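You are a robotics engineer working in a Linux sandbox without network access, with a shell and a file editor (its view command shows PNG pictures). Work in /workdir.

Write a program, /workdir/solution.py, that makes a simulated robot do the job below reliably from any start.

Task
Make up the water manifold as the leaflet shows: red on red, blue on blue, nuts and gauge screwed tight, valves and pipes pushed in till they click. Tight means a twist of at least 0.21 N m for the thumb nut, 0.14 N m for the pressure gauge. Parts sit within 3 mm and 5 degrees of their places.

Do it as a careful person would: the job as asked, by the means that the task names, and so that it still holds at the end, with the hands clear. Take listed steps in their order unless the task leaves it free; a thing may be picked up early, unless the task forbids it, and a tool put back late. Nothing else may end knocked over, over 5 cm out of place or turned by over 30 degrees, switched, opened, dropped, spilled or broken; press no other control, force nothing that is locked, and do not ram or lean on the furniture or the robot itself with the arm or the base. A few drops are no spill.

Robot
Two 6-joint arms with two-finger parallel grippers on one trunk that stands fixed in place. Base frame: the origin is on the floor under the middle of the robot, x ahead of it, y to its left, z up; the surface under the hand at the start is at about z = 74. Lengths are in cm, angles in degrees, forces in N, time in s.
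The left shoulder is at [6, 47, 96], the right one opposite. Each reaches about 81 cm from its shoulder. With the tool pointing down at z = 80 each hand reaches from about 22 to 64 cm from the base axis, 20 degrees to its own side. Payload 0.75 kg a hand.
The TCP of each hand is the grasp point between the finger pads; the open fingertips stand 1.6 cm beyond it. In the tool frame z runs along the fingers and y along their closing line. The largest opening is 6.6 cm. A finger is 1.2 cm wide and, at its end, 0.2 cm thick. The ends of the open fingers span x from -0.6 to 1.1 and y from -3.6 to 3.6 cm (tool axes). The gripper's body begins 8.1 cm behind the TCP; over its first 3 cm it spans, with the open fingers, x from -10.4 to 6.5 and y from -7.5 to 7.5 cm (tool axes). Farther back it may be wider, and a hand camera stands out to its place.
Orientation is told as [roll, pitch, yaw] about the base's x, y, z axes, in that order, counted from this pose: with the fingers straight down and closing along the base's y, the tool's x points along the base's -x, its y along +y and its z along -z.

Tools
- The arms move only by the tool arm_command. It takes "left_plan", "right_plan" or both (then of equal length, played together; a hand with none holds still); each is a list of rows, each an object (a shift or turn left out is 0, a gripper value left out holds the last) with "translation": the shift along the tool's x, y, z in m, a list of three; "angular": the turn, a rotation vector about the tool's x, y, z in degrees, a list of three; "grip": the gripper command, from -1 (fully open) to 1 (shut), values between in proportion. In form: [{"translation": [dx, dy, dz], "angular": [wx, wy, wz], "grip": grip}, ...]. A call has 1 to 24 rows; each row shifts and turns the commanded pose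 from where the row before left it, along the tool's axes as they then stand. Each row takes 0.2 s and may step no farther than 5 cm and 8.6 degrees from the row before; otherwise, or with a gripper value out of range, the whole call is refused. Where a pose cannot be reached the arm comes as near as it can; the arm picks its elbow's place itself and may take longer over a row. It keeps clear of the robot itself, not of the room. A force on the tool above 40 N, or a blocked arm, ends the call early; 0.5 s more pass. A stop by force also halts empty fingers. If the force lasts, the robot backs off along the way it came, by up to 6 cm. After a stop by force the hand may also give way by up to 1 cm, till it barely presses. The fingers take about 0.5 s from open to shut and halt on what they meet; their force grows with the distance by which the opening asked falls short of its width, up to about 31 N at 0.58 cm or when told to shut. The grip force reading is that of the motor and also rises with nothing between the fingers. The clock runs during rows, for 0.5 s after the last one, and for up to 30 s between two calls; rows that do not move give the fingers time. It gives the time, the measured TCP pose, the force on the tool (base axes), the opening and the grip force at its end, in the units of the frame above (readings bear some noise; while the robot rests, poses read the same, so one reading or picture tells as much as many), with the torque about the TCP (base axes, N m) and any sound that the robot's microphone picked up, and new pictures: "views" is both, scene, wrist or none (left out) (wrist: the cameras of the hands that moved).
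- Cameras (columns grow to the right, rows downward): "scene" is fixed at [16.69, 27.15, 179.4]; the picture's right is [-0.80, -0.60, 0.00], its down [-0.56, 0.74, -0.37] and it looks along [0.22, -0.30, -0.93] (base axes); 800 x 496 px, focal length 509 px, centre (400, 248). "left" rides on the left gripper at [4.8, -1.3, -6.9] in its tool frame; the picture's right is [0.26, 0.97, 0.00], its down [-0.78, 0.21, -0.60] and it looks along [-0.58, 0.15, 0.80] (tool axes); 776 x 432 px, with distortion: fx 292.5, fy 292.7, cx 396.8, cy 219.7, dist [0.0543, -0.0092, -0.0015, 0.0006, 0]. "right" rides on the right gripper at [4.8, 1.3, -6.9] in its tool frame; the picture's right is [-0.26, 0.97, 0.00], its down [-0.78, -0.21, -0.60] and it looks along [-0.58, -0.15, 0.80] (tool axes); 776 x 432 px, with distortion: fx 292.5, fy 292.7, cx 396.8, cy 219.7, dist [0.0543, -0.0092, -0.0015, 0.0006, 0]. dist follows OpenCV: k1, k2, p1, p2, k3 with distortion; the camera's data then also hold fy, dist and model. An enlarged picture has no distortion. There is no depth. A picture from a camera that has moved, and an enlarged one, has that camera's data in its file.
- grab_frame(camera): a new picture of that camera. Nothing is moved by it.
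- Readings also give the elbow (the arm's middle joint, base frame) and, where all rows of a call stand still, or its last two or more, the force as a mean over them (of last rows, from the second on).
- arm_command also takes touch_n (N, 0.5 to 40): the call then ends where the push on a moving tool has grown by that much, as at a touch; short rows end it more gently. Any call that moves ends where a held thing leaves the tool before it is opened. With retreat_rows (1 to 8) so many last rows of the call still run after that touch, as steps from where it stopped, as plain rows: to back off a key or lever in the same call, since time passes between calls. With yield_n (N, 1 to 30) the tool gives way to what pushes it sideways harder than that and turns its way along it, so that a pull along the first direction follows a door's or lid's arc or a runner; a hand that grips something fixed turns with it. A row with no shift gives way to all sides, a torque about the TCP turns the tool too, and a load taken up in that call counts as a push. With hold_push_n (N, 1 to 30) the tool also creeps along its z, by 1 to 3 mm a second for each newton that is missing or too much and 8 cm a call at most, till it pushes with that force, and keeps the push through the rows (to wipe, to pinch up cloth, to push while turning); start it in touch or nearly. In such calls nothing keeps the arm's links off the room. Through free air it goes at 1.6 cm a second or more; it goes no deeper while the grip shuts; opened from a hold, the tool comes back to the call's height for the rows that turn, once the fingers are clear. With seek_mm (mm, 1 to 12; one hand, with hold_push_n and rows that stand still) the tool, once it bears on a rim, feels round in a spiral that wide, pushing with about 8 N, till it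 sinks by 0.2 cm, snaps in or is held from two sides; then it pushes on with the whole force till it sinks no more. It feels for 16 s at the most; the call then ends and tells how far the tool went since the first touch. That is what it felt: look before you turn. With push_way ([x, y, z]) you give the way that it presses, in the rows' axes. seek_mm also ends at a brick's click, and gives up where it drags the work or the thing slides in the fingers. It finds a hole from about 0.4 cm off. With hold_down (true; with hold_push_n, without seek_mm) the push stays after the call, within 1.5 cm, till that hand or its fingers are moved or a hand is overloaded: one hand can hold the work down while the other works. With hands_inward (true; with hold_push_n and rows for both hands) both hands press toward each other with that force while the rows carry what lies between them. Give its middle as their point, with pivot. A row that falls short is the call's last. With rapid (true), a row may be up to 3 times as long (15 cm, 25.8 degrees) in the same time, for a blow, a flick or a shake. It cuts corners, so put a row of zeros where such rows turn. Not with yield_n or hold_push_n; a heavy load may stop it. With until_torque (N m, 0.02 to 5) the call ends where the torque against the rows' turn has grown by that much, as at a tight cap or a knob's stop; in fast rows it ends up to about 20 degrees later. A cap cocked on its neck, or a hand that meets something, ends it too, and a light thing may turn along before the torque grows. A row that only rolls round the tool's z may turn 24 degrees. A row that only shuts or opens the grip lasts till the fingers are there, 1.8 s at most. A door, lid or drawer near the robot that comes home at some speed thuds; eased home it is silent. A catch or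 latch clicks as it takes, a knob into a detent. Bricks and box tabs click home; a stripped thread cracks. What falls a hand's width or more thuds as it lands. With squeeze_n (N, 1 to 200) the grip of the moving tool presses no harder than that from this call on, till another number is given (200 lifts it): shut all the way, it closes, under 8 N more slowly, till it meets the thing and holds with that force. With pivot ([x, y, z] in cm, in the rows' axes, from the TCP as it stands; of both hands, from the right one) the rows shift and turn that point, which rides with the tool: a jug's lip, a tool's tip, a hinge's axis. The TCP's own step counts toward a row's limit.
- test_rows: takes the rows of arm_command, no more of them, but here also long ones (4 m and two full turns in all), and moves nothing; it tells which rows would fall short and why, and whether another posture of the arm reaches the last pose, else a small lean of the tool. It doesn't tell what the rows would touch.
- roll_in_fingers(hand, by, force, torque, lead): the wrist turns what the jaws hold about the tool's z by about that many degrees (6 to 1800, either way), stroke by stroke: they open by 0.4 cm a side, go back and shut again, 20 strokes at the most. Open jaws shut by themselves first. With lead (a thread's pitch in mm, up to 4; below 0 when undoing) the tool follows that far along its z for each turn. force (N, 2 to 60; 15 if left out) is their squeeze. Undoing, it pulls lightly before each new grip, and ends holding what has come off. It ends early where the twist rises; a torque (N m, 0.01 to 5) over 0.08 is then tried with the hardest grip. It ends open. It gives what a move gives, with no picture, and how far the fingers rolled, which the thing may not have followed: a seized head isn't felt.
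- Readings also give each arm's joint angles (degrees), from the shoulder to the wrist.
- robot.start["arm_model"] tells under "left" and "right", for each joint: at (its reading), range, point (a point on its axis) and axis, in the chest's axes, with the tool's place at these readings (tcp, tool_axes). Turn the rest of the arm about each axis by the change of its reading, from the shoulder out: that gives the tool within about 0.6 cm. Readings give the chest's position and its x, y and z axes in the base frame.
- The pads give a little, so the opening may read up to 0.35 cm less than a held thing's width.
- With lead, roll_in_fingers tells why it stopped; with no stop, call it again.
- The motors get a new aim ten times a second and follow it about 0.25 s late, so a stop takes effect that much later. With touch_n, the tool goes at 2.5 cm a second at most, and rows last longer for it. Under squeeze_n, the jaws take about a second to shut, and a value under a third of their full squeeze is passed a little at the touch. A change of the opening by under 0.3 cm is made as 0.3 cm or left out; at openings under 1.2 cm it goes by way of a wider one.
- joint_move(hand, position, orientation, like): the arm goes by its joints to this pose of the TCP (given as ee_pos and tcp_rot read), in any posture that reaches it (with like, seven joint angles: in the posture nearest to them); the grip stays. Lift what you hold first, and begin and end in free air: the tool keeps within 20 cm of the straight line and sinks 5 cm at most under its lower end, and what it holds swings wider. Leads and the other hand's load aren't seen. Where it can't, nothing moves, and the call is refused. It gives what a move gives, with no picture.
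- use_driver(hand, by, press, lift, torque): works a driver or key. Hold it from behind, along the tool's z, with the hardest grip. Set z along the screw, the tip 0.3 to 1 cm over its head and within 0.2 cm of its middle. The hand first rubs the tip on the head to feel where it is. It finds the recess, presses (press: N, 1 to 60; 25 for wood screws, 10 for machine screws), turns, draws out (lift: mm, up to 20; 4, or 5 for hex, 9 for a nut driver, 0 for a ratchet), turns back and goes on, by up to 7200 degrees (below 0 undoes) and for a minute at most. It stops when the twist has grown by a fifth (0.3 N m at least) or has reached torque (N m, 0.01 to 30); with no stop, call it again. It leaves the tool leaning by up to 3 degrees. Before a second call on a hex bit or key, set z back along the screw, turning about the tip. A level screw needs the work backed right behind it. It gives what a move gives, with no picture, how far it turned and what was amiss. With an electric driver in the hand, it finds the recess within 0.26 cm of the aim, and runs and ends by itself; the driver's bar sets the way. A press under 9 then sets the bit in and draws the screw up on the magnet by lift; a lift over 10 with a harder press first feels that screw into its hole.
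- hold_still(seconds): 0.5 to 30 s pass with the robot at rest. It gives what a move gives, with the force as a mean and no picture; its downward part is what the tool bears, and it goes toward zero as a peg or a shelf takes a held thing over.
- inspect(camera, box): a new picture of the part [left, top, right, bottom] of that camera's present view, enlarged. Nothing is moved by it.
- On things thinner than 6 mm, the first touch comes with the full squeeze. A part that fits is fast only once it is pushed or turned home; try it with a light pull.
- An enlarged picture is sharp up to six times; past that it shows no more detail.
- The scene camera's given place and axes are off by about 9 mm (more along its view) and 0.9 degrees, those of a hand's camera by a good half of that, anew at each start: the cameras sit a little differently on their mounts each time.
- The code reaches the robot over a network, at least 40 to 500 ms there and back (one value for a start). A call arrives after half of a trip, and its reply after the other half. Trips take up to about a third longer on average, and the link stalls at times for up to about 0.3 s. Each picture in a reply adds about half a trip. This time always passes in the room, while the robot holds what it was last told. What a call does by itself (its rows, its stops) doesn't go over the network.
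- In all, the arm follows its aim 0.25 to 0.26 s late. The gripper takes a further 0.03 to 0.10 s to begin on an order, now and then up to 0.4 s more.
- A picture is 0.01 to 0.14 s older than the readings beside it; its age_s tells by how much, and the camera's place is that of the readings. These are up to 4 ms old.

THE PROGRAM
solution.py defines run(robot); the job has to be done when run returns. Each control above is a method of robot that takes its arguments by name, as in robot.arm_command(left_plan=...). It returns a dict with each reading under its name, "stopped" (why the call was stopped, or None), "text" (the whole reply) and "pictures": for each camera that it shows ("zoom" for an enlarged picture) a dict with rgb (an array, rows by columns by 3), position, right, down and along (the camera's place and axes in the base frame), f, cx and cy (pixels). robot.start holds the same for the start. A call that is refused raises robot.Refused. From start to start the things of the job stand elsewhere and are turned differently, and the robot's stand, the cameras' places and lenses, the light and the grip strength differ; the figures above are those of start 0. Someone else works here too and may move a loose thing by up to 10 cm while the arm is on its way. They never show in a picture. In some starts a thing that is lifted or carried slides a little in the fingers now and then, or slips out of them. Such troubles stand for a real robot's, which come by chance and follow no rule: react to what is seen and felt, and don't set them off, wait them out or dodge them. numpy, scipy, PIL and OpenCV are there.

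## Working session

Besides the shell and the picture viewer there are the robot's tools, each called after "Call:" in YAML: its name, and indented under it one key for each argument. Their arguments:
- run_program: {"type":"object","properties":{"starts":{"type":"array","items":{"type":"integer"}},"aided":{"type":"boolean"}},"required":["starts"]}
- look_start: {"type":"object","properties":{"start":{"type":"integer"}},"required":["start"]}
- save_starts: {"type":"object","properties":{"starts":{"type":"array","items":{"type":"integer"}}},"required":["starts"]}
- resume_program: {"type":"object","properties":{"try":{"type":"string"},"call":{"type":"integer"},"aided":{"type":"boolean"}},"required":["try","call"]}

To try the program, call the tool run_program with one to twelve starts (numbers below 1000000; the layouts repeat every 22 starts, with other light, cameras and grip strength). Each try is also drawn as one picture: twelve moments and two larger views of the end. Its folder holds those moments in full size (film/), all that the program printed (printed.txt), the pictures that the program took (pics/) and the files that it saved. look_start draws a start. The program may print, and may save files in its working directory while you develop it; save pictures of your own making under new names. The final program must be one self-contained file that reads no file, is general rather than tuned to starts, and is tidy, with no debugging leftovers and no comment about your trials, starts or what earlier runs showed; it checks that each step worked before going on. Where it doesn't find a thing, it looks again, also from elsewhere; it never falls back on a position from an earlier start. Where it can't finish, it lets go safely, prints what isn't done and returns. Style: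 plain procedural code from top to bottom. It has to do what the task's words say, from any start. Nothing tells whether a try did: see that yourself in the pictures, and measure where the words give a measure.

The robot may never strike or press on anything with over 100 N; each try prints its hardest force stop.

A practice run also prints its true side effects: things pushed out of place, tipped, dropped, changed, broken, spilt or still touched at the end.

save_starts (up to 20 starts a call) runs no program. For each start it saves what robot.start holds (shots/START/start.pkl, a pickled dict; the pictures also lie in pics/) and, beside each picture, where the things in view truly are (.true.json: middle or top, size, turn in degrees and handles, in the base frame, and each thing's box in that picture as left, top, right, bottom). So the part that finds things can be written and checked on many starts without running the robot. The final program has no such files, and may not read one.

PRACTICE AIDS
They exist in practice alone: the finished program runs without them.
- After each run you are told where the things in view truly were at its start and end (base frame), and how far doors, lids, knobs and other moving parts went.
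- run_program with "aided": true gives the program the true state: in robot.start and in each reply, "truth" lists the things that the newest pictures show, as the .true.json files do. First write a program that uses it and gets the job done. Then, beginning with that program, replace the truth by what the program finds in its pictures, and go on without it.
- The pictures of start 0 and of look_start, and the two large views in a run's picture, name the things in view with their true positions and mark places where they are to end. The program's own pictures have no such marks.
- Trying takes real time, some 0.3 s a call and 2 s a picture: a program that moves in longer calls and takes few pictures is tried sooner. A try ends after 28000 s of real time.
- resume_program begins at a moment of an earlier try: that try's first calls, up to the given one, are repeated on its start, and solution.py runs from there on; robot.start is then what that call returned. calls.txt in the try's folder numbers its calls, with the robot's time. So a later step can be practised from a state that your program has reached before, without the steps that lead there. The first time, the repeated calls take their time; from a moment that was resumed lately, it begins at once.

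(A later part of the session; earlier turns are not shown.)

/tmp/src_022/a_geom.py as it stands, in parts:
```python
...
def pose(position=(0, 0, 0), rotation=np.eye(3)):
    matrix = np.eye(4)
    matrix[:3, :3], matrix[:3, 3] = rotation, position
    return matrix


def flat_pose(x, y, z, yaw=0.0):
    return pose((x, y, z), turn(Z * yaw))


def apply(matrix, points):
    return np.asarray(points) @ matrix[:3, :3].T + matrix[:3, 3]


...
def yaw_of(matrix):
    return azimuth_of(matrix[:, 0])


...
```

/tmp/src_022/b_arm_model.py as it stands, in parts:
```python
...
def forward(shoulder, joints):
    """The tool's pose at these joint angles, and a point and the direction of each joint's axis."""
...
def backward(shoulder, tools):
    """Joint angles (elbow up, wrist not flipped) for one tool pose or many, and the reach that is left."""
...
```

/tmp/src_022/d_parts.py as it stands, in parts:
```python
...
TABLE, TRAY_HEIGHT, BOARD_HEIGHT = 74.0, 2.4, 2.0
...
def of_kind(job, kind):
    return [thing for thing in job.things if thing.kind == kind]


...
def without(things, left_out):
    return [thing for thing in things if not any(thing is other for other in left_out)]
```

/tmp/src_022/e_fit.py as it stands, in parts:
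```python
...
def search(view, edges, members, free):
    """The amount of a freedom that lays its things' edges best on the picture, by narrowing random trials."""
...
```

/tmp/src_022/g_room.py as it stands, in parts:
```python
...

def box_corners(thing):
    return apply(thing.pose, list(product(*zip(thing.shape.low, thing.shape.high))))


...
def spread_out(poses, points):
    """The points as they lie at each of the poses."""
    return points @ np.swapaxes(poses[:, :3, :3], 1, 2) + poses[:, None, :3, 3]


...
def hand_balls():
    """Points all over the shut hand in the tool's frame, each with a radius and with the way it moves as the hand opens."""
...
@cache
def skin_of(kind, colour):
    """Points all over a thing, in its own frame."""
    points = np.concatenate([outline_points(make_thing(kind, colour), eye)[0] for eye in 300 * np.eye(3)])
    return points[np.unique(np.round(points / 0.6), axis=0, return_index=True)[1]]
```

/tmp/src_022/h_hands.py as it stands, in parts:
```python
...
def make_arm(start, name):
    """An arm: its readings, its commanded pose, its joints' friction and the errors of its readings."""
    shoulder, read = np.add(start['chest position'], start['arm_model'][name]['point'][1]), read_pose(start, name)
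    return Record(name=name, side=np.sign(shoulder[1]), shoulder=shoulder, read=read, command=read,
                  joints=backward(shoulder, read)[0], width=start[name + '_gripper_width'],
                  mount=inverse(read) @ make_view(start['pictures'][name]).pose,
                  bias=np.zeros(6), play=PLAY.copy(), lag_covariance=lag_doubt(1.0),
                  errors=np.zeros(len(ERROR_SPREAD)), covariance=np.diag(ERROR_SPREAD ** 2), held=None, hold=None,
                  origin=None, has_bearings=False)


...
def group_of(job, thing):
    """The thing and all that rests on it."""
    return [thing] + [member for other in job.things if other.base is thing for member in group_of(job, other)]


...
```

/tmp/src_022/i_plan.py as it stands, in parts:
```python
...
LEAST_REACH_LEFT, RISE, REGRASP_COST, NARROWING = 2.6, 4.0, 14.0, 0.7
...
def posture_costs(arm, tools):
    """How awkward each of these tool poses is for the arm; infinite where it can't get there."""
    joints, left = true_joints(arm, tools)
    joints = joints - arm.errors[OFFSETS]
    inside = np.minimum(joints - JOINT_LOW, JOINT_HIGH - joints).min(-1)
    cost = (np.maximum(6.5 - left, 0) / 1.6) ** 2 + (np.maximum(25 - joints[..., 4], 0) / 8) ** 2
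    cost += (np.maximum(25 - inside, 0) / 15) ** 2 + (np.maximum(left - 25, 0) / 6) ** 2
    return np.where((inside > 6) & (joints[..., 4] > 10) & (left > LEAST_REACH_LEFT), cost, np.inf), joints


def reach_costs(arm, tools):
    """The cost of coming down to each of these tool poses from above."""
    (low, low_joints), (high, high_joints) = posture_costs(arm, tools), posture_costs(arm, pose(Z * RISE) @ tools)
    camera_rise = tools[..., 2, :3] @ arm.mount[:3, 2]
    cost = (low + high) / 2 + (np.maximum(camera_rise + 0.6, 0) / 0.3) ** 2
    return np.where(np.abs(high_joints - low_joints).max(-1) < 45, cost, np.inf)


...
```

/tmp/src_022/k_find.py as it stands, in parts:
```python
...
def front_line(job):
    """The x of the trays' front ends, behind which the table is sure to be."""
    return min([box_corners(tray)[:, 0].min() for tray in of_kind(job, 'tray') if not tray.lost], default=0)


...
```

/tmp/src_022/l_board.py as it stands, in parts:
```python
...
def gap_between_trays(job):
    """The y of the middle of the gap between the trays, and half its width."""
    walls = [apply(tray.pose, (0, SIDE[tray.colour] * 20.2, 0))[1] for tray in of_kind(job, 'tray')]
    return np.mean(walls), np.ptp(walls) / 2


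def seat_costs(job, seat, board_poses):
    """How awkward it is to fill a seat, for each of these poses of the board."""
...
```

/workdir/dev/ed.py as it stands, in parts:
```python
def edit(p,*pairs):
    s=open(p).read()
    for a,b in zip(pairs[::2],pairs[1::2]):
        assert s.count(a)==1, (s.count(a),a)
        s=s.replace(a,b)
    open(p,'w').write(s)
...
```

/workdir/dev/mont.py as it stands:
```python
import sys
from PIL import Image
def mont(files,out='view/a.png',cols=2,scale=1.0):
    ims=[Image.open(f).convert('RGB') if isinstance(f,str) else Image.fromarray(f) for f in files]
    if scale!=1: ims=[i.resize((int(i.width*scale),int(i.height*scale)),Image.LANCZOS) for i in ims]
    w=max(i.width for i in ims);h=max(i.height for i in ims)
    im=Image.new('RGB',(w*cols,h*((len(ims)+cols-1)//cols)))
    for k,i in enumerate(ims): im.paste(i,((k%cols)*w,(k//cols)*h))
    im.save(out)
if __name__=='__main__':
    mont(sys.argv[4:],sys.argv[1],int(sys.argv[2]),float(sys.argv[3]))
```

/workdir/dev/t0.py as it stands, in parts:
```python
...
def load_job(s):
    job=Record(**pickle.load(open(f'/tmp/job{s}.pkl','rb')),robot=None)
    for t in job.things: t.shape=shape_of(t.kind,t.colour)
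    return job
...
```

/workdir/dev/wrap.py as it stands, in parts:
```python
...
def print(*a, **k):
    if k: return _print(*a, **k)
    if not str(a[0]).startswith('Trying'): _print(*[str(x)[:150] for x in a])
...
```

Call:
run_program:
  starts: [0]
  aided: true

```text
start 0: the program ran to its end; ended at 159 s after 606 calls; force stops 0; side effects: none; picture: runs/023_start0/film.png
truly, at the start (base frame, cm): manifold backboard middle [40.3, -0.4, 78.3], turned -89.0 degrees; hot header middle [46.8, 38.2, 79.4], turned 1.0 degrees; clamp bar middle [54.1, 26.9, 77.0], turned 1.0 degrees; cold header middle [45.3, -44.5, 79.4], turned -3.0 degrees; clamp bar middle [52.8, -33.3, 77.0], turned -3.0 degrees; shutoff valve middle [34.0, 20.9, 78.2], turned -89.0 degrees; branch pipe middle [34.4, 27.9, 79.3], turned -89.0 degrees; shutoff valve middle [40.5, 21.1, 78.2], turned -89.0 degrees; branch pipe middle [40.9, 28.1, 79.3], turned -89.0 degrees; shutoff valve middle [47.0, 21.2, 78.2], turned -89.0 degrees; branch pipe middle [47.4, 28.2, 79.3], turned -89.0 degrees; thumb nut middle [60.4, 29.6, 77.2], turned -89.0 degrees; shutoff valve middle [32.8, -26.9, 78.2], turned -93.0 degrees; branch pipe middle [33.1, -33.9, 79.3], turned -93.0 degrees; shutoff valve middle [39.3, -27.2, 78.2], turned -93.0 degrees; branch pipe middle [39.6, -34.2, 79.3], turned -93.0 degrees
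truly, at the end (base frame, cm): manifold backboard middle [40.3, -0.4, 78.3], turned -89.0 degrees; hot header middle [46.8, 38.2, 79.4], turned 1.0 degrees; clamp bar middle [54.1, 26.9, 77.0], turned 1.0 degrees; cold header middle [45.3, -44.5, 79.4], turned -3.0 degrees; clamp bar middle [52.8, -33.3, 77.0], turned -3.0 degrees; shutoff valve middle [34.0, 20.9, 78.2], turned -89.0 degrees; branch pipe middle [34.4, 27.9, 79.3], turned -89.0 degrees; shutoff valve middle [40.5, 21.1, 78.2], turned -89.0 degrees; branch pipe middle [40.9, 28.1, 79.3], turned -89.0 degrees; shutoff valve middle [47.0, 21.2, 78.2], turned -89.0 degrees; branch pipe middle [47.4, 28.2, 79.3], turned -89.0 degrees; thumb nut middle [60.4, 29.6, 77.2], turned -89.0 degrees; shutoff valve middle [32.8, -26.9, 78.2], turned -93.0 degrees; branch pipe middle [33.1, -33.9, 79.3], turned -93.0 degrees; shutoff valve middle [39.3, -27.2, 78.2], turned -93.0 degrees; branch pipe middle [39.6, -34.2, 79.3], turned -93.0 degrees
left hand would fall short: row 24 (row 24: the arm would meet the robot's body; short by 0.9 cm and 4.0 degrees; no clear posture reaches the last pose from here; it does with the tool turned by [-11.0, 8.0, -7.0] degrees about the base axes)
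every row is in reach
left hand would fall short: row 18, 19, 20, 21, 22, 23, 24 (row 18: the arm would meet the robot's body; short by 0.6 cm and 10.0 degrees; no clear posture reaches the last pose from here)
every row is in reach
left hand would fall short: row 22, 23, 24 (row 22: the arm would meet the robot's body; short by 2.3 cm and 6.0 degrees; no clear posture reaches the last pose from here; it does with the tool turned by [11.0, 10.0, -3.0] degrees about the base axes)
every row is in reach
right hand would fall short: row 20, 21, 22, 23, 24 (row 20: the arm would meet the robot's body; short by 0.2 cm and 5.0 degrees; no clear posture reaches the last pose from here; it does with the tool turned by [-10.0, 11.0, 26.0] degrees about the base axes)
every row is in reach
every row is in reach
every row is in reach
```

View /workdir/view/a.png

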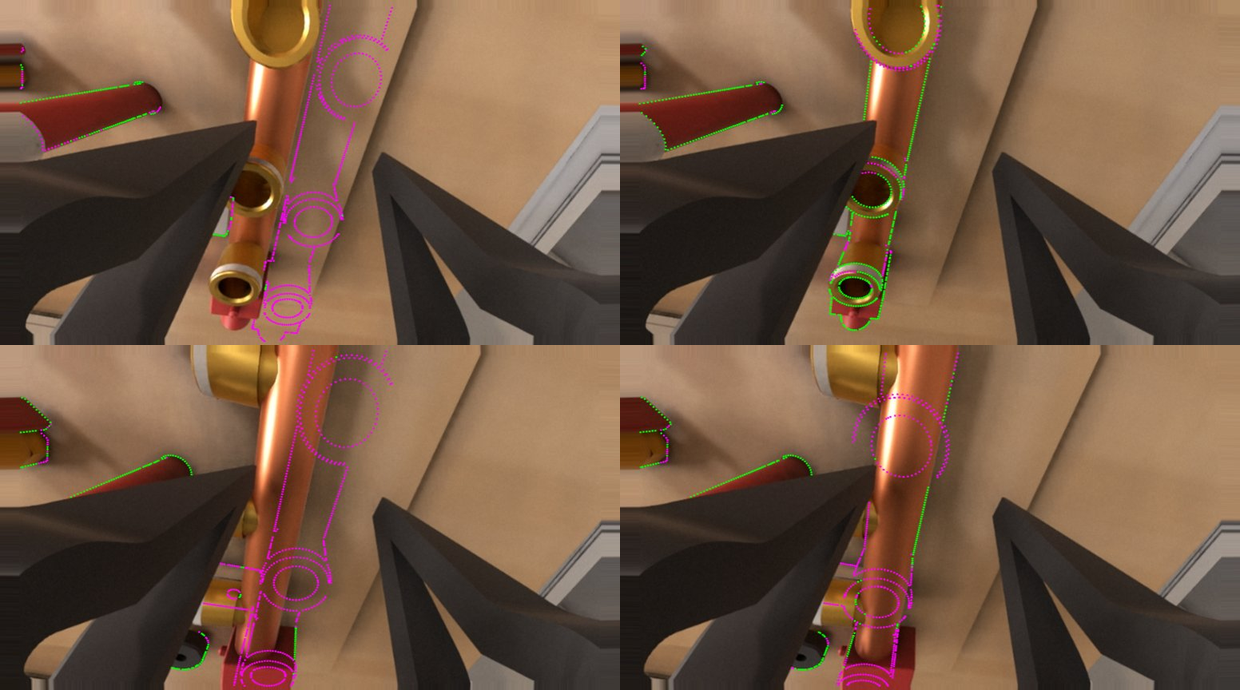

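```bash
cd /workdir && cat dev/lib2.py; cat > /tmp/b1.py <<'EOF'
import sys,re,pickle; sys.path.insert(0,'dev')
exec(open('dev/lib2.py').read())
out=pickle.load(open('runs/023_start0/body.pkl','rb'))
rows=[]
for name,js,text in out:
    sh=np.array([6,47 if name=='left' else -47,96.])
    m=re.search(r'row (\d+): ([^;]*);',text)
    first=int(m.group(1))-1 if m else 24
    why=m.group(2) if m else ''
    if m and 'body' not in why: print(why, js[first].round(0))
    for i,q in enumerate(js[:first+1]):
        if i==first and 'body' not in why: continue
        t,p,a=forward(sh,q)
        rows.append((name,i==first,q,t,p))
bad=[r for r in rows if r[1]]
print(len(rows),len(bad))
for r in bad[:60]:
    s=1 if r[0]=='left' else -1
    print(r[0][0], 'wrist',(r[4][4]*(1,s,1)).round(1),'elbow',(r[4][2]*(1,s,1)).round(1),'tcp',(r[3][:3,3]*(1,s,1)).round(1),'motor',(apply(r[3],(-10.4,0,-11))*(1,s,1)).round(1), r[2].round(0))
pickle.dump(rows,open('/tmp/body_rows.pkl','wb'))
EOF
python3 /tmp/b1.py
```

```text
import sys, pickle, json, glob, time, os
os.chdir('/workdir'); sys.path.insert(0,'/workdir/dev')
from PIL import Image
OFFLINE=1
for n in sorted(glob.glob('src/*.py'))+['dev/aid.py']: exec(compile(open(n).read(), n, 'exec'), globals())
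from mont import mont
def truth_of(s):
    tr=json.load(open(f'shots/{s}/pics/000_scene.true.json'))
    return tr if isinstance(tr,list) else [v for v in tr.values() if isinstance(v,list)][0]
class SurveyRobot:
    def __init__(s, n):
        s.d = pickle.load(open(glob.glob(f'runs/*_start{n}/survey.pkl')[-1], 'rb'))
        s.start = dict(pickle.load(open(f'shots/{n % 22}/start.pkl', 'rb')), pictures=dict(pickle.load(open(f'shots/{n % 22}/start.pkl', 'rb'))['pictures'], scene=s.d['scene']), truth=s.d['truth'])
    def grab_frame(s, camera): return {'pictures': {'scene': s.d['scene']}}
    def inspect(s, camera, box):
        return {'pictures': {'zoom': min(s.d['tiles'], key=lambda t: abs(t[0][0] - box[0]) + abs(t[0][1] - box[1]))[1]}}
def crop(view, im, points, pad=20):
    p = project(view, np.array(points, float)); a = np.maximum(p.min(0) - pad, 0).astype(int); b = (p.max(0) + pad).astype(int)
    return im[a[1]:b[1], a[0]:b[0]]
def sheet(ims, cols, w, h, path='view/a.png'):
    out = np.zeros((-(-len(ims) // cols) * h, cols * w, 3), np.uint8)
    for i, im in enumerate(ims):
        k = min(w / im.shape[1], h / im.shape[0]); im = cv2.resize(im, None, fx=k, fy=k, interpolation=cv2.INTER_AREA if k < 1 else cv2.INTER_CUBIC)[:h, :w]
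        out[i // cols * h:i // cols * h + im.shape[0], i % cols * w:i % cols * w + im.shape[1]] = im
    cv2.imwrite(path, out[..., ::-1])
13415 256
l wrist [23.9 49.8 95.1] elbow [ 17.4  48.8 124.4] tcp [32.8 46.8 77.4] motor [18.6 46.4 82.8] [   9.   11.  157. -135.   18.  -47.]
l wrist [13.3 12.7 97.8] elbow [  9.5  30.5 121.6] tcp [23.8 22.2 83.7] motor [10.3 23.8 90.3] [-78.  22. 120.  41.  70. 115.]
l wrist [14.6  6.  95.1] elbow [ 10.5  25.6 117.4] tcp [29.9 -6.1 90.7] motor [17.7 -0.7 83.5] [-78.  34. 104. 124.  48.  16.]
l wrist [21.1 61.8 98. ] elbow [ 12.3  53.1 125.3] tcp [22.2 47.5 84.1] motor [27.9 61.4 86. ] [ 44.   5. 150. -38.  64.  20.]
l wrist [15.5 18.7 97.1] elbow [ 10.6  33.2 122.9] tcp [25.  10.5 81.6] motor [21.5  6.4 95.7] [-71.  17. 132. 102.  19. -97.]
l wrist [24.8 53.4 95.6] elbow [ 16.8  50.7 124.4] tcp [24.9 44.  78. ] motor [17.5 55.7 84.2] [ 19.  11. 153. -48.  36. -71.]
l wrist [ 8.1 29.  92.4] elbow [  7.8  31.5 122.3] tcp [26.7 22.6 88.6] motor [15. 18. 97.] [ -83.   19.  156.  115.   77. -124.]
l wrist [24.  16.6 98.1] elbow [ 14.5  32.6 121.6] tcp [22.8  5.9 81.2] motor [19.4  3.9 95.8] [-59.  22. 120. -60.  22. 109.]
l wrist [27.9 48.8 89.9] elbow [ 25.2  48.6 119.8] tcp [28.3 30.4 82. ] motor [18.6 42.1 82.4] [  5.  28. 147. -84.  67. -71.]
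l wrist [15.1  4.1 86.4] elbow [ 11.5  20.9 111. ] tcp [34.3  7.9 82.2] motor [26.7 -0.4 92.4] [ -78.   49.   96.   84.   80. -105.]
l wrist [21.6  4.9 93.4] elbow [ 14.3  24.5 115. ] tcp [31.4 17.7 81.6] motor [17.  15.2 85.5] [-70.  40.  96.  44.  83. 108.]
l wrist [27.5 23.5 87.2] elbow [ 21.7  29.9 116. ] tcp [29.7 41.4 78.7] motor [18.5 31.4 80.5] [-48.  38. 125.  45.  76.  85.]
l wrist [28.7 60.6 88.5] elbow [ 24.3  57.9 118. ] tcp [23.8 44.1 78.2] motor [17.  57.  82.3] [ 31.  33. 137. -39.  67. -87.]
l wrist [14.1 11.8 88.7] elbow [ 11.2  24.3 115.8] tcp [32.5 13.6 81. ] motor [19.1  8.  76.5] [-77.  38. 116.  86.  66.   3.]
l wrist [24.1 35.3 97.8] elbow [ 13.8  42.  125.2] tcp [27.  47.1 81.9] motor [15.2 40.5 88.8] [-33.   6. 149.  49.  50. 103.]
l wrist [ 19.8  30.9 101. ] elbow [  9.2  43.3 126.2] tcp [23.8 32.1 81.5] motor [24.3 41.4 93.4] [ -49.   -2.  149.   22.   30. -143.]
l wrist [17.1 35.7 85.3] elbow [ 23.4  29.3 113.9] tcp [36.9 33.7 83.9] motor [24.8 26.  79.3] [-45.  43. 155. 140.  99. -70.]
l wrist [24.9 13.3 86.3] elbow [ 18.4  24.9 113.2] tcp [32.9 30.3 79.4] motor [19.1 24.3 80.5] [-61.  45. 109.  50.  86.  96.]
l wrist [ 18.  26. 100.] elbow [ 10.1  39.8 125.4] tcp [24.5 26.  81.1] motor [18.  16.1 90.4] [-60.   5. 144.  38.  28.  14.]
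l wrist [17.7 -2.9 97.5] elbow [ 11.8  22.2 112.9] tcp [32.4 -2.  83.9] motor [17.3 -0.6 84. ] [-77.  45.  76.  54.  63.  85.]
l wrist [16.4  8.5 96.9] elbow [ 11.2  27.8 119.3] tcp [28.3 20.1 85.8] motor [16.2 11.3 83.4] [-75.  29. 109.  47.  82.  48.]
l wrist [14.5  0.2 89.5] elbow [ 10.8  20.8 111. ] tcp [32.2 -1.9 80.4] motor [ 22.5 -10.8  87.9] [-80.  49.  87.  81.  59. -55.]
l wrist [ 21.9  20.4 101.2] elbow [ 12.   36.9 124.2] tcp [22.3 25.7 82. ] motor [24.2 12.9 89.9] [-59.  11. 129.  11.  53.  12.]
l wrist [17.1 58.9 87.2] elbow [ 21.6  63.6 116.5] tcp [27.6 42.  84.6] motor [28.7 54.5 93.1] [ 47.  37. 156. -77.  79. 146.]
l wrist [14.5 19.5 87.3] elbow [ 12.6  25.5 116.7] tcp [33.4 25.5 84.7] motor [26.3 13.9 91.4] [ -73.   36.  132.   88.   83. -109.]
l wrist [ 17.7  39.5 101.3] elbow [  4.   48.3 126.5] tcp [25.8 41.2 83.1] motor [16.5 31.5 90.2] [-33. -16. 163.  50.  22.  44.]
l wrist [23.1  5.4 95.6] elbow [ 14.8  25.6 116.1] tcp [29.2 17.6 80.9] motor [16.3 10.6 84.8] [-68.  38.  95.  31.  80.  88.]
l wrist [20.   6.8 80. ] elbow [ 15.4  19.9 106.6] tcp [36.5 -4.3 77.7] motor [32.9 10.4 77. ] [-71.  58.  94. 137.  62.  98.]
l wrist [16.1  7.5 92.1] elbow [ 11.7  24.7 116.2] tcp [32.7  7.3 80.9] motor [18.2  3.5 79.1] [-76.  37. 106.  79.  55.  22.]
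l wrist [ 17.2  40.  103.7] elbow [ -0.   50.8 125.8] tcp [21.6 37.5 84.3] motor [ 9.  39.2 92.7] [-32. -25. 162.   1.  28. 150.]
l wrist [19.8 19.8 97.8] elbow [ 12.5  34.3 123. ] tcp [29.3 16.9 80.4] motor [16.3 23.1 84.9] [-63.  17. 131.  63.  23.  88.]
l wrist [22.9 18.6 91.6] elbow [ 16.4  29.5 118.8] tcp [21.3 35.5 81.1] motor [31.8 28.9 89.8] [-59.  30. 125.  22.  81. -99.]
l wrist [33.1 35.4 96.6] elbow [ 19.6  41.2 122.8] tcp [20.9 25.8 84. ] motor [30.7 37.3 83.2] [-23.  18. 133. -47.  68. -44.]
l wrist [25.3 41.5 94.2] elbow [ 19.   43.3 123.5] tcp [22.3 25.3 82.8] motor [29.8 38.4 81.6] [-16.  15. 152. -87.  55.  13.]
l wrist [17.4 45.4 91. ] elbow [ 24.8  44.4 120. ] tcp [34.1 37.1 83.9] motor [23.5 46.5 78.7] [  -8.   27.  167. -163.   83.   25.]
l wrist [22.6 16.4 97.4] elbow [ 14.1  32.1 121.5] tcp [23.9 16.2 77.5] motor [24.3  5.9 88.6] [-62.  22. 121.   5.  35.  18.]
l wrist [17.7 29.9 98.9] elbow [ 10.1  41.  125.7] tcp [23.1 42.3 84.2] motor [11.  40.4 93.1] [-56.   3. 151.  41.  60. 123.]
l wrist [21.   0.7 93.8] elbow [ 13.9  22.7 112.9] tcp [30.1 14.7 82.7] motor [19.7  3.9 80.5] [-72.  45.  84.  40.  93.  53.]
l wrist [16.9 26.4 96.9] elbow [ 11.3  37.  124.4] tcp [31.  31.8 83.8] motor [18.  24.  83.4] [-62.  10. 146.  76.  50.  16.]
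l wrist [14.9 10.8 96. ] elbow [ 10.6  28.5 119.9] tcp [22.4 22.5 81.6] motor [ 8.6 19.  86.8] [-76.  27. 115.  32.  73.  96.]
l wrist [24.2 28.7 99.4] elbow [ 13.   39.9 124.9] tcp [23.3 26.6 79.5] motor [18.5 36.7 89.7] [ -45.    8.  140.  -12.   30. -155.]
l wrist [15.6 16.2 95.5] elbow [ 11.1  30.6 121.4] tcp [32.4 20.8 85.6] motor [18.8 15.  82.1] [-73.  23. 127.  75.  64.  24.]
l wrist [22.2 18.4 96.1] elbow [ 14.3  32.3 121.5] tcp [24.3 30.  79.9] motor [14.4 19.6 84.8] [-60.  22. 126.  25.  64.  71.]
l wrist [13.1 12.7 87.5] elbow [ 10.8  23.8 115.3] tcp [32.3  7.1 86.6] motor [19.4  3.3 79.7] [-78.  40. 118. 115.  77. -24.]
l wrist [18.1  8.  99.8] elbow [ 11.6  29.  120.1] tcp [23.9  3.4 81.2] motor [24.6 15.5 90.2] [ -73.   27.  106.   24.   31. -161.]
l wrist [20.4  8.5 97.1] elbow [ 13.2  27.9 118.8] tcp [25.4 23.9 85.3] motor [15.9 12.2 84.6] [-69.  31. 106.  30.  91.  57.]
l wrist [11.4  9.9 95.2] elbow [  8.8  27.5 119.4] tcp [21.2 21.6 82.2] motor [24.5 14.1 94.9] [ -82.   29.  115.   36.   77. -108.]
l wrist [26.6 61.  83.5] elbow [ 26.8  61.1 113.5] tcp [22.6 41.7 79.7] motor [18.  55.1 74.5] [ 34.  44. 137. -44.  79. -44.]
l wrist [16.1  9.5 86.3] elbow [ 12.6  22.5 113.1] tcp [34.9  9.  79.5] motor [23.4 18.8 79.3] [-75.  45. 109.  96.  65.  95.]
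l wrist [21.8 19.  97. ] elbow [ 13.8  33.2 122.2] tcp [23.  31.6 81.4] motor [26.5 17.1 84.2] [-61.  20. 127.  23.  68.  -9.]
l wrist [19.9 26.1 84.7] elbow [ 19.4  26.8 114.7] tcp [31.6 42.1 82. ] motor [19.3 36.2 75.4] [-56.  41. 137.  70.  83.  40.]
l wrist [16.4 13.8 87.5] elbow [ 13.1  24.4 115.4] tcp [30.4 23.9 77.4] motor [19.2 14.3 74.1] [-73.  39. 119.  62.  69.  15.]
l wrist [18.1 11.5 95.3] elbow [ 12.4  28.4 119.4] tcp [27.6 19.3 79.5] motor [26.4  5.7 86. ] [-71.  29. 115.  42.  60. -30.]
l wrist [25.5 21.3 91.5] elbow [ 18.2  30.9 119. ] tcp [24.6 37.3 79.6] motor [25.2 22.3 77.8] [-53.  30. 126.  28.  74.  15.]
l wrist [19.2 61.2 99.9] elbow [  9.4  50.7 126.2] tcp [22.2 47.2 86. ] motor [28.6 60.3 89.9] [ 47.  -2. 153. -40.  66.  34.]
l wrist [19.3 -0.2 98.1] elbow [ 12.5  23.8 114.8] tcp [23.2  0.6 78.5] motor [29.6 -5.6 90.7] [-74.  41.  83.  14.  56. -49.]
l wrist [23.5 43.9 99.9] elbow [  9.6  46.4 126.4] tcp [23.5 39.9 80.3] motor [21.8 52.2 89. ] [-10.  -4. 156. -25.  28. -88.]
l wrist [17.  36.6 87.7] elbow [ 22.3  31.6 116.8] tcp [29.  48.5 77.1] motor [21.1 35.9 74.6] [-43.  36. 158. 100.  59. -35.]
l wrist [17.7 39.7 87. ] elbow [ 26.2  34.5 115.3] tcp [28.8 23.2 84.7] motor [29.9 36.2 92.4] [ -32.   40.  160. -155.  101.  137.]
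l wrist [18.8 53.9 87.7] elbow [ 25.9  57.8 116.5] tcp [31.2 41.2 78.5] motor [26.4 43.6 92.7] [  28.   37.  159. -113.   68. -154.]
```

```bash
cd /workdir && cat > /tmp/b2.py <<'EOF'
import sys,re,pickle; sys.path.insert(0,'dev')
exec(open('dev/lib2.py').read())
rows=pickle.load(open('/tmp/body_rows.pkl','rb'))
B=hand_balls()
P=[];lab=[]
for name,bad,q,t,p in rows:
    s=1 if name=='left' else -1
    pts=apply(t,B[:,:3]+np.outer(B[:,4]*6.6,Y))
    fore=np.linspace(p[4],p[2],8)
    P.append(np.r_[pts,fore]*(1,s,1)); lab.append(bad)
P=np.array(P,np.float32);lab=np.array(lab)
R=np.r_[B[:,3],np.full(8,3.5)].astype(np.float32)
# keep bad and the row before, plus random goods
idx=np.flatnonzero(lab); keep=np.unique(np.r_[idx,idx-1,idx-2,np.flatnonzero(np.diff(np.r_[P[:,0,0],0])!=0)[::9]])
P=P[keep];lab=lab[keep]
good=P[~lab].reshape(-1,3); Rg=np.tile(R,(~lab).sum())
# min x per (y,z) cell for good poses
import collections
print('least x reached by free poses, rows z, cols y')
ys=np.arange(-10,75,5); zs=np.arange(70,112,3)
print('    ',' '.join('%3d'%y for y in ys))
for z in zs[::-1]:
    o=[]
    for y in ys:
        m=(np.abs(good[:,1]-y)<2.5)&(np.abs(good[:,2]-z)<1.5)
        o.append('%3d'%round((good[m,0]-Rg[m]).min()) if m.any() else '  .')
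    print('%4d'%z,' '.join(o))
pickle.dump((P,lab,R),open('/tmp/bp.pkl','wb'))
EOF
python3 /tmp/b2.py
```

```text
least x reached by free poses, rows z, cols y
     -10  -5   0   5  10  15  20  25  30  35  40  45  50  55  60  65  70
 109  14  11  12   9   7   4   4   2   3   2   8   1   5  11  14   .   .
 106   9  10  10  10   4   5   6   2   2   4   8   8   7  13  13  24   .
 103   7   6   5   4   7   4   2   2   2   2   9  11   9  15  14  16   .
 100   5   5   4   4   4   3   1   1   0   4   8   8  11  15  15  15   .
  97   4   4   4   4   5   1   0   1   2   7   8   8   9  13  15  16   .
  94   9   7   6   5   6   4   1   3   3   7   9  10  11  13  14  18  20
  91   9   9   9   6   6   8   6   5   5   6   7  13  13  10  11  17   .
  88  15  12  10  11  10   6   5   7   5   6   8  13  14  11  12  20   .
  85  16  12   9  10  10   5   5   8   6   7  14  15  16  12  14  24   .
  82  18  14  13  14  14  13  14  12  13  13  16  16  15  15  16  20   .
  79  20  19  18  16  15  17  17  17  16  16  17  17  16  18  17  17   .
  76   .  22  21  17  19  17  20  20  19  17  18  18  16  16  18  18   .
  73   .  27  26  27  33  19  19  19  29  21  21  20  13  14  20  20   .
  70   .   .  26  27   .  21  22  22   .  27  27  25  15  15   .   .   .
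```

```bash
cd /workdir && cat > /tmp/b3.py <<'EOF'
import sys,re,pickle; sys.path.insert(0,'dev')
exec(open('dev/lib2.py').read())
from scipy.optimize import differential_evolution
rows=pickle.load(open('/tmp/body_rows.pkl','rb'))
lab=np.array([r[1] for r in rows]); idx=np.flatnonzero(lab)
S=np.array([(1,1 if r[0]=='left' else -1,1) for r in rows]); T=np.array([r[3] for r in rows]); J=np.array([r[4] for r in rows]); Q=np.array([r[2] for r in rows])
def pt(v): return (T[:,:3,:3]@np.array(v,float)+T[:,:3,3])*S
named={'tcp':pt((0,0,0)),'body':pt((0,0,-9)),'motor':pt((-8,0,-11)),'cam':pt((5,0,-7)),'railA':pt((0,6.5,-8)),'railB':pt((0,-6.5,-8)),'wrist':J[:,4]*S,'fore':(J[:,4]*.7+.3*J[:,2])*S}
for k,p in named.items():
    print(k,'least x of free, by z band:', [ (z, round(p[~lab&(np.abs(p[:,2]-z)<2),0].min(),1)) for z in range(76,104,4) if (~lab&(np.abs(p[:,2]-z)<2)).any()])
print('j3 max free',Q[~lab,2].max())
pickle.dump((named,lab,Q),open('/tmp/bn.pkl','wb'))
for k in ('tcp','wrist','motor'):
    p=named[k]
    im=np.full((500,900,3),255,np.uint8)
    for c,m in (((0,160,0),~lab),((0,0,255),lab)):
        for x,y,z in p[m]:
            cv2.circle(im,(int((y+15)*10),int(x*10)),1 if c[1] else 2,c,-1)
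    for x in range(0,50,10): cv2.putText(im,str(x),(0,x*10+5),0,.5,(0,0,0))
    for y in range(-10,70,10): cv2.putText(im,str(y),((y+15)*10-8,12),0,.5,(0,0,0))
    cv2.putText(im,k,(800,480),0,.8,(0,0,0))
    cv2.imwrite(f'/tmp/b_{k}.png',im)
EOF
python3 /tmp/b3.py; python3 dev/mont.py view/a.png 2 0.7 /tmp/b_tcp.png /tmp/b_wrist.png /tmp/b_motor.png
```

```text
tcp least x of free, by z band: [(76, np.float64(22.1)), (80, np.float64(20.7)), (84, np.float64(18.1)), (88, np.float64(14.8)), (92, np.float64(15.2)), (96, np.float64(15.2))]
body least x of free, by z band: [(76, np.float64(23.5)), (80, np.float64(23.7)), (84, np.float64(21.7)), (88, np.float64(15.8)), (92, np.float64(12.9)), (96, np.float64(13.5)), (100, np.float64(15.6))]
motor least x of free, by z band: [(76, np.float64(20.9)), (80, np.float64(20.6)), (84, np.float64(17.0)), (88, np.float64(8.3)), (92, np.float64(7.6)), (96, np.float64(7.6)), (100, np.float64(11.4))]
cam least x of free, by z band: [(76, np.float64(23.0)), (80, np.float64(19.0)), (84, np.float64(14.1)), (88, np.float64(13.9)), (92, np.float64(12.7)), (96, np.float64(12.4)), (100, np.float64(16.9))]
railA least x of free, by z band: [(76, np.float64(21.9)), (80, np.float64(20.0)), (84, np.float64(16.1)), (88, np.float64(13.7)), (92, np.float64(11.1)), (96, np.float64(12.6)), (100, np.float64(15.1))]
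railB least x of free, by z band: [(76, np.float64(21.5)), (80, np.float64(19.7)), (84, np.float64(13.0)), (88, np.float64(11.0)), (92, np.float64(11.5)), (96, np.float64(12.7)), (100, np.float64(14.7))]
wrist least x of free, by z band: [(76, np.float64(20.3)), (80, np.float64(20.2)), (84, np.float64(17.8)), (88, np.float64(8.9)), (92, np.float64(8.1)), (96, np.float64(4.2)), (100, np.float64(4.2))]
fore least x of free, by z band: [(84, np.float64(20.2)), (88, np.float64(19.3)), (92, np.float64(17.1)), (96, np.float64(8.5)), (100, np.float64(5.0))]
j3 max free 171.38887418590758
```

View /workdir/view/a.png

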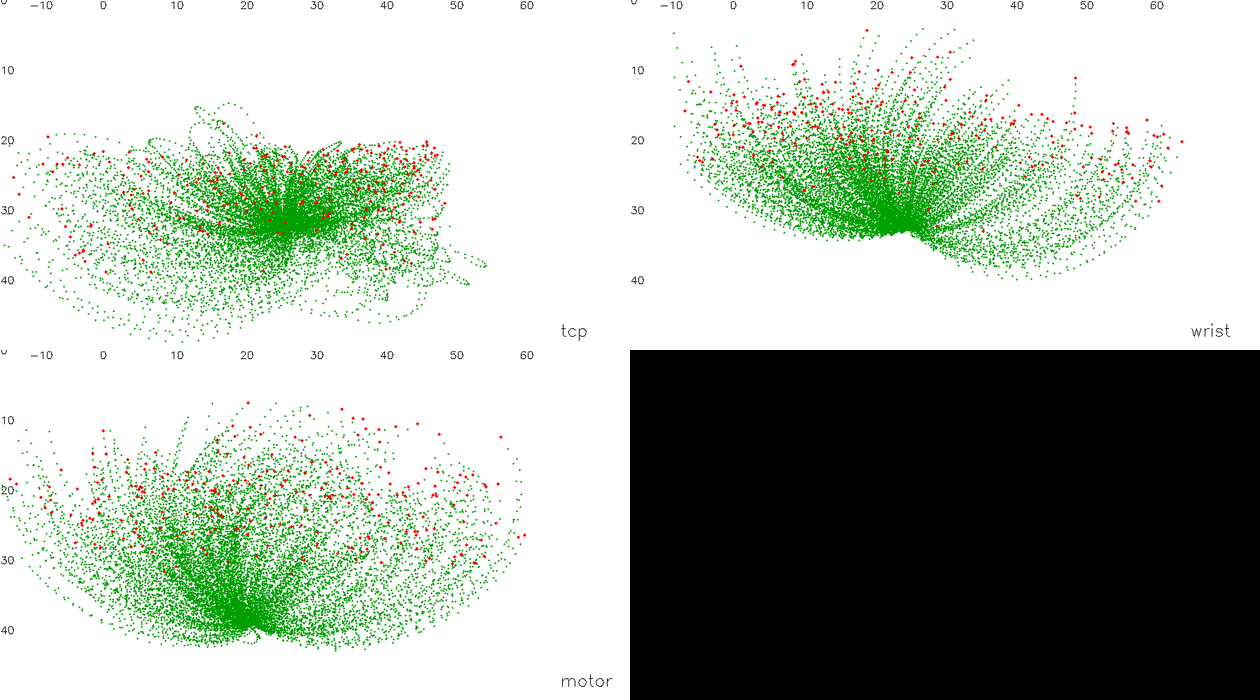

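```bash
cd /workdir && cat > /tmp/b4.py <<'EOF'
import pickle, numpy as np
from scipy.optimize import differential_evolution
np.set_printoptions(precision=1,suppress=True,linewidth=200)
named,lab,Q=pickle.load(open('/tmp/bn.pkl','rb'))
keys=list(named); P=np.stack([named[k] for k in keys],1)
idx=np.flatnonzero(lab); keep=np.unique(np.r_[idx,idx-1,idx-2,np.arange(0,len(lab),6)])
P=P[keep];L=lab[keep];Q=Q[keep]
def dist(v):
    X0,Z0,Rc,Z1=v[:4]; r=np.array([v[4],v[5],v[6],v[7],v[8],v[8],v[9],v[10]])
    dx=P[...,0]-X0; dz=P[...,2]-Z0
    d1=np.hypot(np.maximum(dx,0),np.maximum(dz,0))+np.minimum(np.maximum(dx,dz),0)
    dr=np.hypot(P[...,0]-6,P[...,1]-47)-Rc; dz=P[...,2]-Z1
    d2=np.hypot(np.maximum(dr,0),np.maximum(dz,0))+np.minimum(np.maximum(dr,dz),0)
    return np.minimum(d1,d2)-r, d1<d2
def loss(v):
    d=dist(v)[0].min(1)
    return (np.minimum(np.maximum(d[L],0),2).sum()*2+np.minimum(np.maximum(-d[~L],0),2).sum())
res=differential_evolution(loss,[(8,22),(76,90),(2,10),(90,105)]+[(0,9)]*7,maxiter=120,popsize=10,seed=0,tol=1e-3)
print(res.x,keys,res.fun)
d,b=dist(res.x); m=d.min(1)
print('bad d pct',np.percentile(m[L],[5,25,50,75,90,95,99]),'good',np.percentile(m[~L],[0,.5,1,2,5,10]))
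for i in np.flatnonzero(L&(m>1.5)): print(m[i].round(1),Q[i],{k:P[i,j].round(0).tolist() for j,k in enumerate(keys) if k in('tcp','wrist','motor')})
EOF
python3 /tmp/b4.py
```

```text
[15.2 80.9  7.2 90.   7.3  9.   6.1  0.2  5.   5.6  8. ] ['tcp', 'body', 'motor', 'cam', 'railA', 'railB', 'wrist', 'fore'] 102.45045315478617
bad d pct [-1.9 -1.1 -0.5 -0.   0.4  0.8  1.1] good [-4.  -1.1 -0.7 -0.4  0.1  0.8]
```

```bash
cd /workdir && cat > /tmp/e1.py <<'EOF'
import sys; sys.path.insert(0,'/workdir/dev')
from ed import *
import os; os.chdir('/workdir/src')
edit('g_room.py','''

def box_corners(thing):''','''# Balls round the hand (x, y, z in the tool's frame, and radius) that the robot keeps off its own stand.
GUARD_BALLS = np.array([(0, 0, 0, 7.3), (0, 0, -9, 9.3), (-8, 0, -11, 6.1), (0, 0, -20, 6.5)])


def box_corners(thing):''',
'''    return points @ np.swapaxes(poses[:, :3, :3], 1, 2) + poses[:, None, :3, 3]''',
'''    return points @ np.swapaxes(poses[..., :3, :3], -1, -2) + poses[..., None, :3, 3]''',
'''@cache
def skin_of''','''def stand_clearance(arm, tools):
    """The gap between the hand and the robot's stand, which is a beam with a column under the shoulder."""
    x, y, z = np.moveaxis(spread_out(tools, GUARD_BALLS[:, :3]) - arm.shoulder, -1, 0)
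    beam = np.hypot(np.maximum(x - 9.2, 0), np.maximum(z + 15.1, 0))
    column = np.hypot(np.maximum(np.hypot(x, y) - 7.2, 0), np.maximum(z + 6, 0))
    return (np.minimum(beam, column) - GUARD_BALLS[:, 3]).min(-1)


@cache
def skin_of''')
edit('i_plan.py','''    return np.where((inside > 6) & (joints[..., 4] > 10) & (left > LEAST_REACH_LEFT), cost, np.inf), joints''',
'''    beside = stand_clearance(arm, tools)
    cost += np.maximum(4.5 - beside, 0) ** 2
    return np.where((inside > 6) & (joints[..., 4] > 10) & (left > LEAST_REACH_LEFT) & (beside > 1.5), cost, np.inf), joints''',
'''    """The cost of coming down to each of these tool poses from above."""''',
'''    """The cost of coming down to each of these tool poses from above; it is higher where something went wrong before."""''',
'''    return np.where(np.abs(high_joints''','''    for failed in arm.failures:
        cost += 8 * ((norm((tools - failed)[..., :3, 3], axis=-1) < 2.5) & (norm((tools - failed)[..., :3, :3], axis=(-2, -1)) < 0.45))
    return np.where(np.abs(high_joints''')
edit('h_hands.py','''origin=None, has_bearings=False)''','''origin=None, target=None, failures=[], has_bearings=False)''',
'''    return [thing] + [member for other in job.things if other.base is thing for member in group_of(job, other)]''',
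'''    resting = without([other for other in job.things if other.base is thing], [arm.held for arm in job.arms])
    return [thing] + [member for other in resting for member in group_of(job, other)]''')
EOF
python3 /tmp/e1.py; cat > /tmp/b5.py <<'EOF'
exec(open('/workdir/dev/lib2.py').read())
rows=pickle.load(open('/tmp/body_rows.pkl','rb'))
lab=np.array([r[1] for r in rows])
d=np.array([stand_clearance(Record(shoulder=np.array([6,47 if r[0]=='left' else -47,96.])),r[3]) for r in rows])
print(np.percentile(d[lab],[5,50,75,90,95,98,100]),np.percentile(d[~lab],[0,1,2,5]))
for r,x in zip(rows,d):
    if r[1] and x>1.5: print(round(x,1),r[2].round(0),r[3][:3,3].round(0),r[4][4].round(0), backward(np.array([6,47 if r[0]=='left' else -47,96.]),r[3])[1].round(1))
EOF
python3 /tmp/b5.py; cat dev/t0.py dev/t1.py
```

```text
[-2.25 -0.36  0.3   0.84  1.18  1.38  1.59] [-5.12 -0.2   0.3   1.26]
1.6 [-76.  24. 137.  68.  80. 115.] [29. 30. 87.] [13. 20. 93.] 32.8
1.6 [ -24.    3.  155.   46.   43. -155.] [ 24. -45.  81.] [ 23. -55.  98.] 41.5
exec(open('/workdir/dev/lib2.py').read())
if '-v' not in sys.argv: debug=lambda *a:None
say=lambda *a:print(*map(fmt,a))
def load_job(s):
    job=Record(**pickle.load(open(f'/tmp/job{s}.pkl','rb')),robot=None)
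    for t in job.things: t.shape=shape_of(t.kind,t.colour)
    return job
LINE=[]
exec(open('/workdir/dev/lib2.py').read())
if '-v' not in sys.argv: debug=lambda *a:None
say=lambda *a:print(*map(fmt,a))
def load_job(s):
    job=Record(**pickle.load(open(f'/tmp/job{s}.pkl','rb')),robot=None)
    for t in job.things: t.shape=shape_of(t.kind,t.colour)
    return job
LINE=[]
def carry(job,parts,goals):
    for hop in range(5):
        route=best_route(job,parts,goals); arm,part=route.arm,route.part
        l0=angle_between((part.pose@route.spin@route.hold)[:3,2],-Z)
        lift_off(part); arm.held,arm.hold=part,inverse(route.hold)
        place,spin=best_place(arm,route); part.pose=pose_of(place)@spin; come_to_rest(part,place); arm.held=None
        g=grasps_of(part.kind,part.colour); i=np.abs(g.tools-route.hold).sum((1,2)).argmin(); e='E'*bool(part.kind=='valve' and g.costs[i]==25)
        LINE.append(e+f"{name_of(part).replace('red ','r').replace('blue ','b')[:2]}{arm.name[0].upper()}{route.cost:.0f}({l0:.0f},{angle_between((part.pose@route.hold)[:3,2],-Z):.0f})"+('' if place.seat else '>hole' if place.depth else '>flat'))
        if place.seat: place.seat.done=not(part.kind in TIGHT and not can_screw(route.hold))
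        if any(place is g for g in goals): return
        parts=[part]
def drag_board(job,r,goal):
    board=r.part
    for at in board_path(job,board,goal):
        if not np.isfinite(grasp_costs(r.room,r.arm,board,at,r.hold[None])[0]): break
        board.pose=at
    LINE.append(f'BOARD{r.arm.name[0].upper()}({angle_between(r.hold[:3,2],-Z):.0f})')
approach=grip=open_and_rise=look_at=save_state=say=lambda *a:True
def reach_for(job,parts,goals):
    r=best_route(job,parts,goals); LINE.append(f'regrip{r.arm.name[0].upper()}{r.cost:.0f}'); r.arm.held=r.part; return r
def finish(job,arm,place,spin): place.seat.done=True; arm.held=None
for s in [int(a) for a in sys.argv[1:] if a!='-v']:
    job=load_job(s); board=of_kind(job,'board')[0]; t0=time.time(); LINE.clear()
    goal=best_board_pose(job,board); print('==',s,board.pose[:2,3],round(yaw_of(board.pose)),'->',goal[:2,3],round(yaw_of(goal)),'gap',np.array(gap_between_trays(job)),'front %.1f'%front_line(job))
    try:
        place_board(job)
        while open_seats(job): fill(job,next_seat(job))
    except Setback as e: LINE.append('!!! '+str(e))
    print(' '.join(LINE),'%.0fs'%(time.time()-t0))
```

```bash
cd /workdir && ls /tmp/job*.pkl; cat > /tmp/s1.py <<'EOF'
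exec(open('/workdir/dev/t0.py').read())
for s in range(23,33):
    job=load_job(s)
    for a in job.arms: a.failures=[]
    board=of_kind(job,'board')[0]; middle,half=gap_between_trays(job); f=front_line(job)
    print(s,board.pose[:2,3],round(yaw_of(board.pose)),'middle %.1f half %.1f front %.1f'%(middle,half,f), [round(yaw_of(t.pose)) for t in of_kind(job,'tray')])
    if s in (23,25,26):
        t0=time.time()
        yaws=np.arange(-180,180,15)
        for x in (6,9,12,15):
            poses=[flat_pose(f+x,middle+y,TABLE,w) for y in (-2.5,0,2.5) for w in yaws]
            c=sum(seat_costs(job,seat,poses) for seat in job.seats).reshape(3,-1)
            for r,y in zip(c,(-2.5,0,2.5)): print(x,'%4.1f'%y,' '.join('%4d'%v for v in r))
        print(time.time()-t0)
EOF
python3 /tmp/s1.py
```

```text
/tmp/job23.pkl
/tmp/job24.pkl
/tmp/job25.pkl
/tmp/job26.pkl
/tmp/job27.pkl
/tmp/job28.pkl
/tmp/job29.pkl
/tmp/job30.pkl
/tmp/job31.pkl
/tmp/job32.pkl
23 [42.64  9.99] -1 middle 7.6 half 20.0 front 28.7 [-1, 0]
6 -2.5  826  631  426   47   55   56   59   63   78  283  485  681  675  474  270   66   73   75   74   65   57  243  444  825
6  0.0  826  627  246   47   45   60   62   70   87  292  489  680  674  471  272   69   64   77   81   73   62  246  450  826
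6  2.5  451  445  247   50   49   53   69   82  285  299  494  685  486  476  278   75   68   72   88   82  254  250  633  827
9 -2.5  432  428  228  228   59   59   63   72   90  297  292  290  286  278   72   68   75   74   73   65   60  243  246  429
9  0.0  433  428  225   49   51   64   68   81  282  300  294  296  290  280   72   69   68   77   80   76  247  246  428  431
9  2.5  433  235   49   52   53   62   91  101  346  310  302  303  346   92   80   77   70   75   85   87  256  432  430  432
12 -2.5  428  425  424  242  240   66   71   85  283  305  299  296  294  282  274   86   81   77   74   69  245  247  427  428
12  0.0  428  426  233  230   70   70   78  104  307  311  305  303  297  288   88   77   83   80   79   83  253  431  430  430
12  2.5  429  427  230   62   93  107  122  372  397  368  362  359  350  341  136  130   80   86   88  271  440  433  432  433
15 -2.5  431  426  427  442  243  247   82  287  318  319  314  311  307  296  287  292   89   83   78  259  252  433  430  430
15  0.0  432  427  427  240  246  113  126  378  401  374  369  365  360  350  338   96   93   87   88  268  438  434  433  433
15  2.5  432  429  429  239  305  170  364  385  406  411  377  374  362  352  339  137  148   94  273  454  442  437  436  439
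18.854708909988403
24 [50.9   1.45] -95 middle 1.9 half 20.9 front 28.4 [-1, -2]
25 [47.73 15.23] -91 middle 15.0 half 20.6 front 27.1 [-4, -3]
6 -2.5  428  429  430   42   36   40   45   53  107  116  450  445  494  668  620  230   44   35   34   38   41   52  437  431
6  0.0  431  431  434   47   71   74   75  125  127  138  497  492  495  668  668  277   95   41   36   35   37   48  434  432
6  2.5  435  437  441   81  123  123  124  126  127  138  525  497  496  668  668  277   95   90   41   39   40   50  436  435
9 -2.5  435   47   36   35   69   72   78  325  325  299  301  117  493  105   95   90   39   37   39  234  234  235  241   60
9  0.0  433   48   41   55  122  123  125  129  134  137  112  112  491  105   95   90   89   89   37   40   44   47   48   52
9  2.5  436   54   51  122  123  124  124  125  127  129  132  115  493  106   95   90   89   89   89   39   39   41   44   52
12 -2.5  411  212   38   42   74   78  325  325  326  328  300  295  292   94   91   90   90   43  236  236  237  415  415  413
12  0.0   45   41   44   74  122  124  129  325  326  327  329  298   98   91   90   90   90   90   44  237  237  240  242  240
12  2.5   41   46   75  123  123  124  125  128  135  328  328  131   98   91   90   90   89   89   90   45   48  241  241   45
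15 -2.5  415  414  215   82  125  324  326  326  327  330  304  303  295  293   95   92   93  292  241  241  416  418  418  420
15  0.0  416  223   83  125  123  127  325  326  326  330  331  304  296   99   92   91   90   93  291  242  243  421  422  420
15  2.5  417  134  127  124  124  124  129  325  327  329  332  328  299   96   91   90   90   90   94  291  244  245  249  419
18.76338505744934
26 [44.28 18.87] 13 middle 17.4 half 20.1 front 28.0 [-4, 1]
6 -2.5  425  427  237   43   69   71  119  122  125  131  300  487  485  488  295   93   85   34   28   29   32   38  235  426
6  0.0  429  435  248  123  119  119  120  121  122  128  327  521  488  489  296   93   85   83   34   33   32   37  235  428
6  2.5  434  444  324  124  120  120  120  122  124  130  328  521  494  492  297   94   85   83   83   85   35   40  238  431
9 -2.5   41   40   40   71  119  119  121  127  322  323  298  103   98   90   84   83   83   83   32   36  229  231  233   42
9  0.0   43   48  120  119  119  120  120  121  125  128  127  129  100   92   84   83   83   83   83   33   34   37   36   39
9  2.5   51   60  121  120  120  120  120  120  122  123  124  129  107   94   85   83   83   83   83   83   36   34   35   41
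12 -2.5  221   45  121  119  119  121  128  322  323  325  326  293   97   86   84   83   83   84   42  231  231  234  238  412
12  0.0   43   51  119  119  120  120  121  127  323  325  325  132   94   86   84   83   83   83   84   42  233  235  236   45
12  2.5   48  120  120  120  120  120  120  121  125  131  130  125  121   90   85   83   83   83   83   84   88   44   44   42
15 -2.5  415  422  265  125  121  126  321  323  324  328  328  302  292  287   87   84   84   89  284  234  235  417  417  417
15  0.0  420  270  127  121  120  121  128  322  324  327  330  326  295   94   85   84   84   84   90  284  238  240  421  418
15  2.5  137  127  122  120  120  120  121  129  323  326  327  324  131   94   87   84   84   83   84   91  285  243  246  254
19.03343152999878
27 [49.4  -4.75] -85 middle -5.8 half 21.4 front 28.2 [-2, -3]
28 [49.22  8.4 ] -163 middle 11.2 half 21.7 front 33.0 [0, -1]
29 [46.36 -0.33] -91 middle 2.7 half 22.1 front 26.6 [4, 0]
30 [42.76  5.86] 89 middle 5.5 half 21.2 front 27.6 [3, 6]
31 [48.21  4.29] -90 middle 6.6 half 21.0 front 27.5 [-2, -1]
32 [47.77 -4.24] -90 middle -3.5 half 20.7 front 27.8 [4, 0]
```

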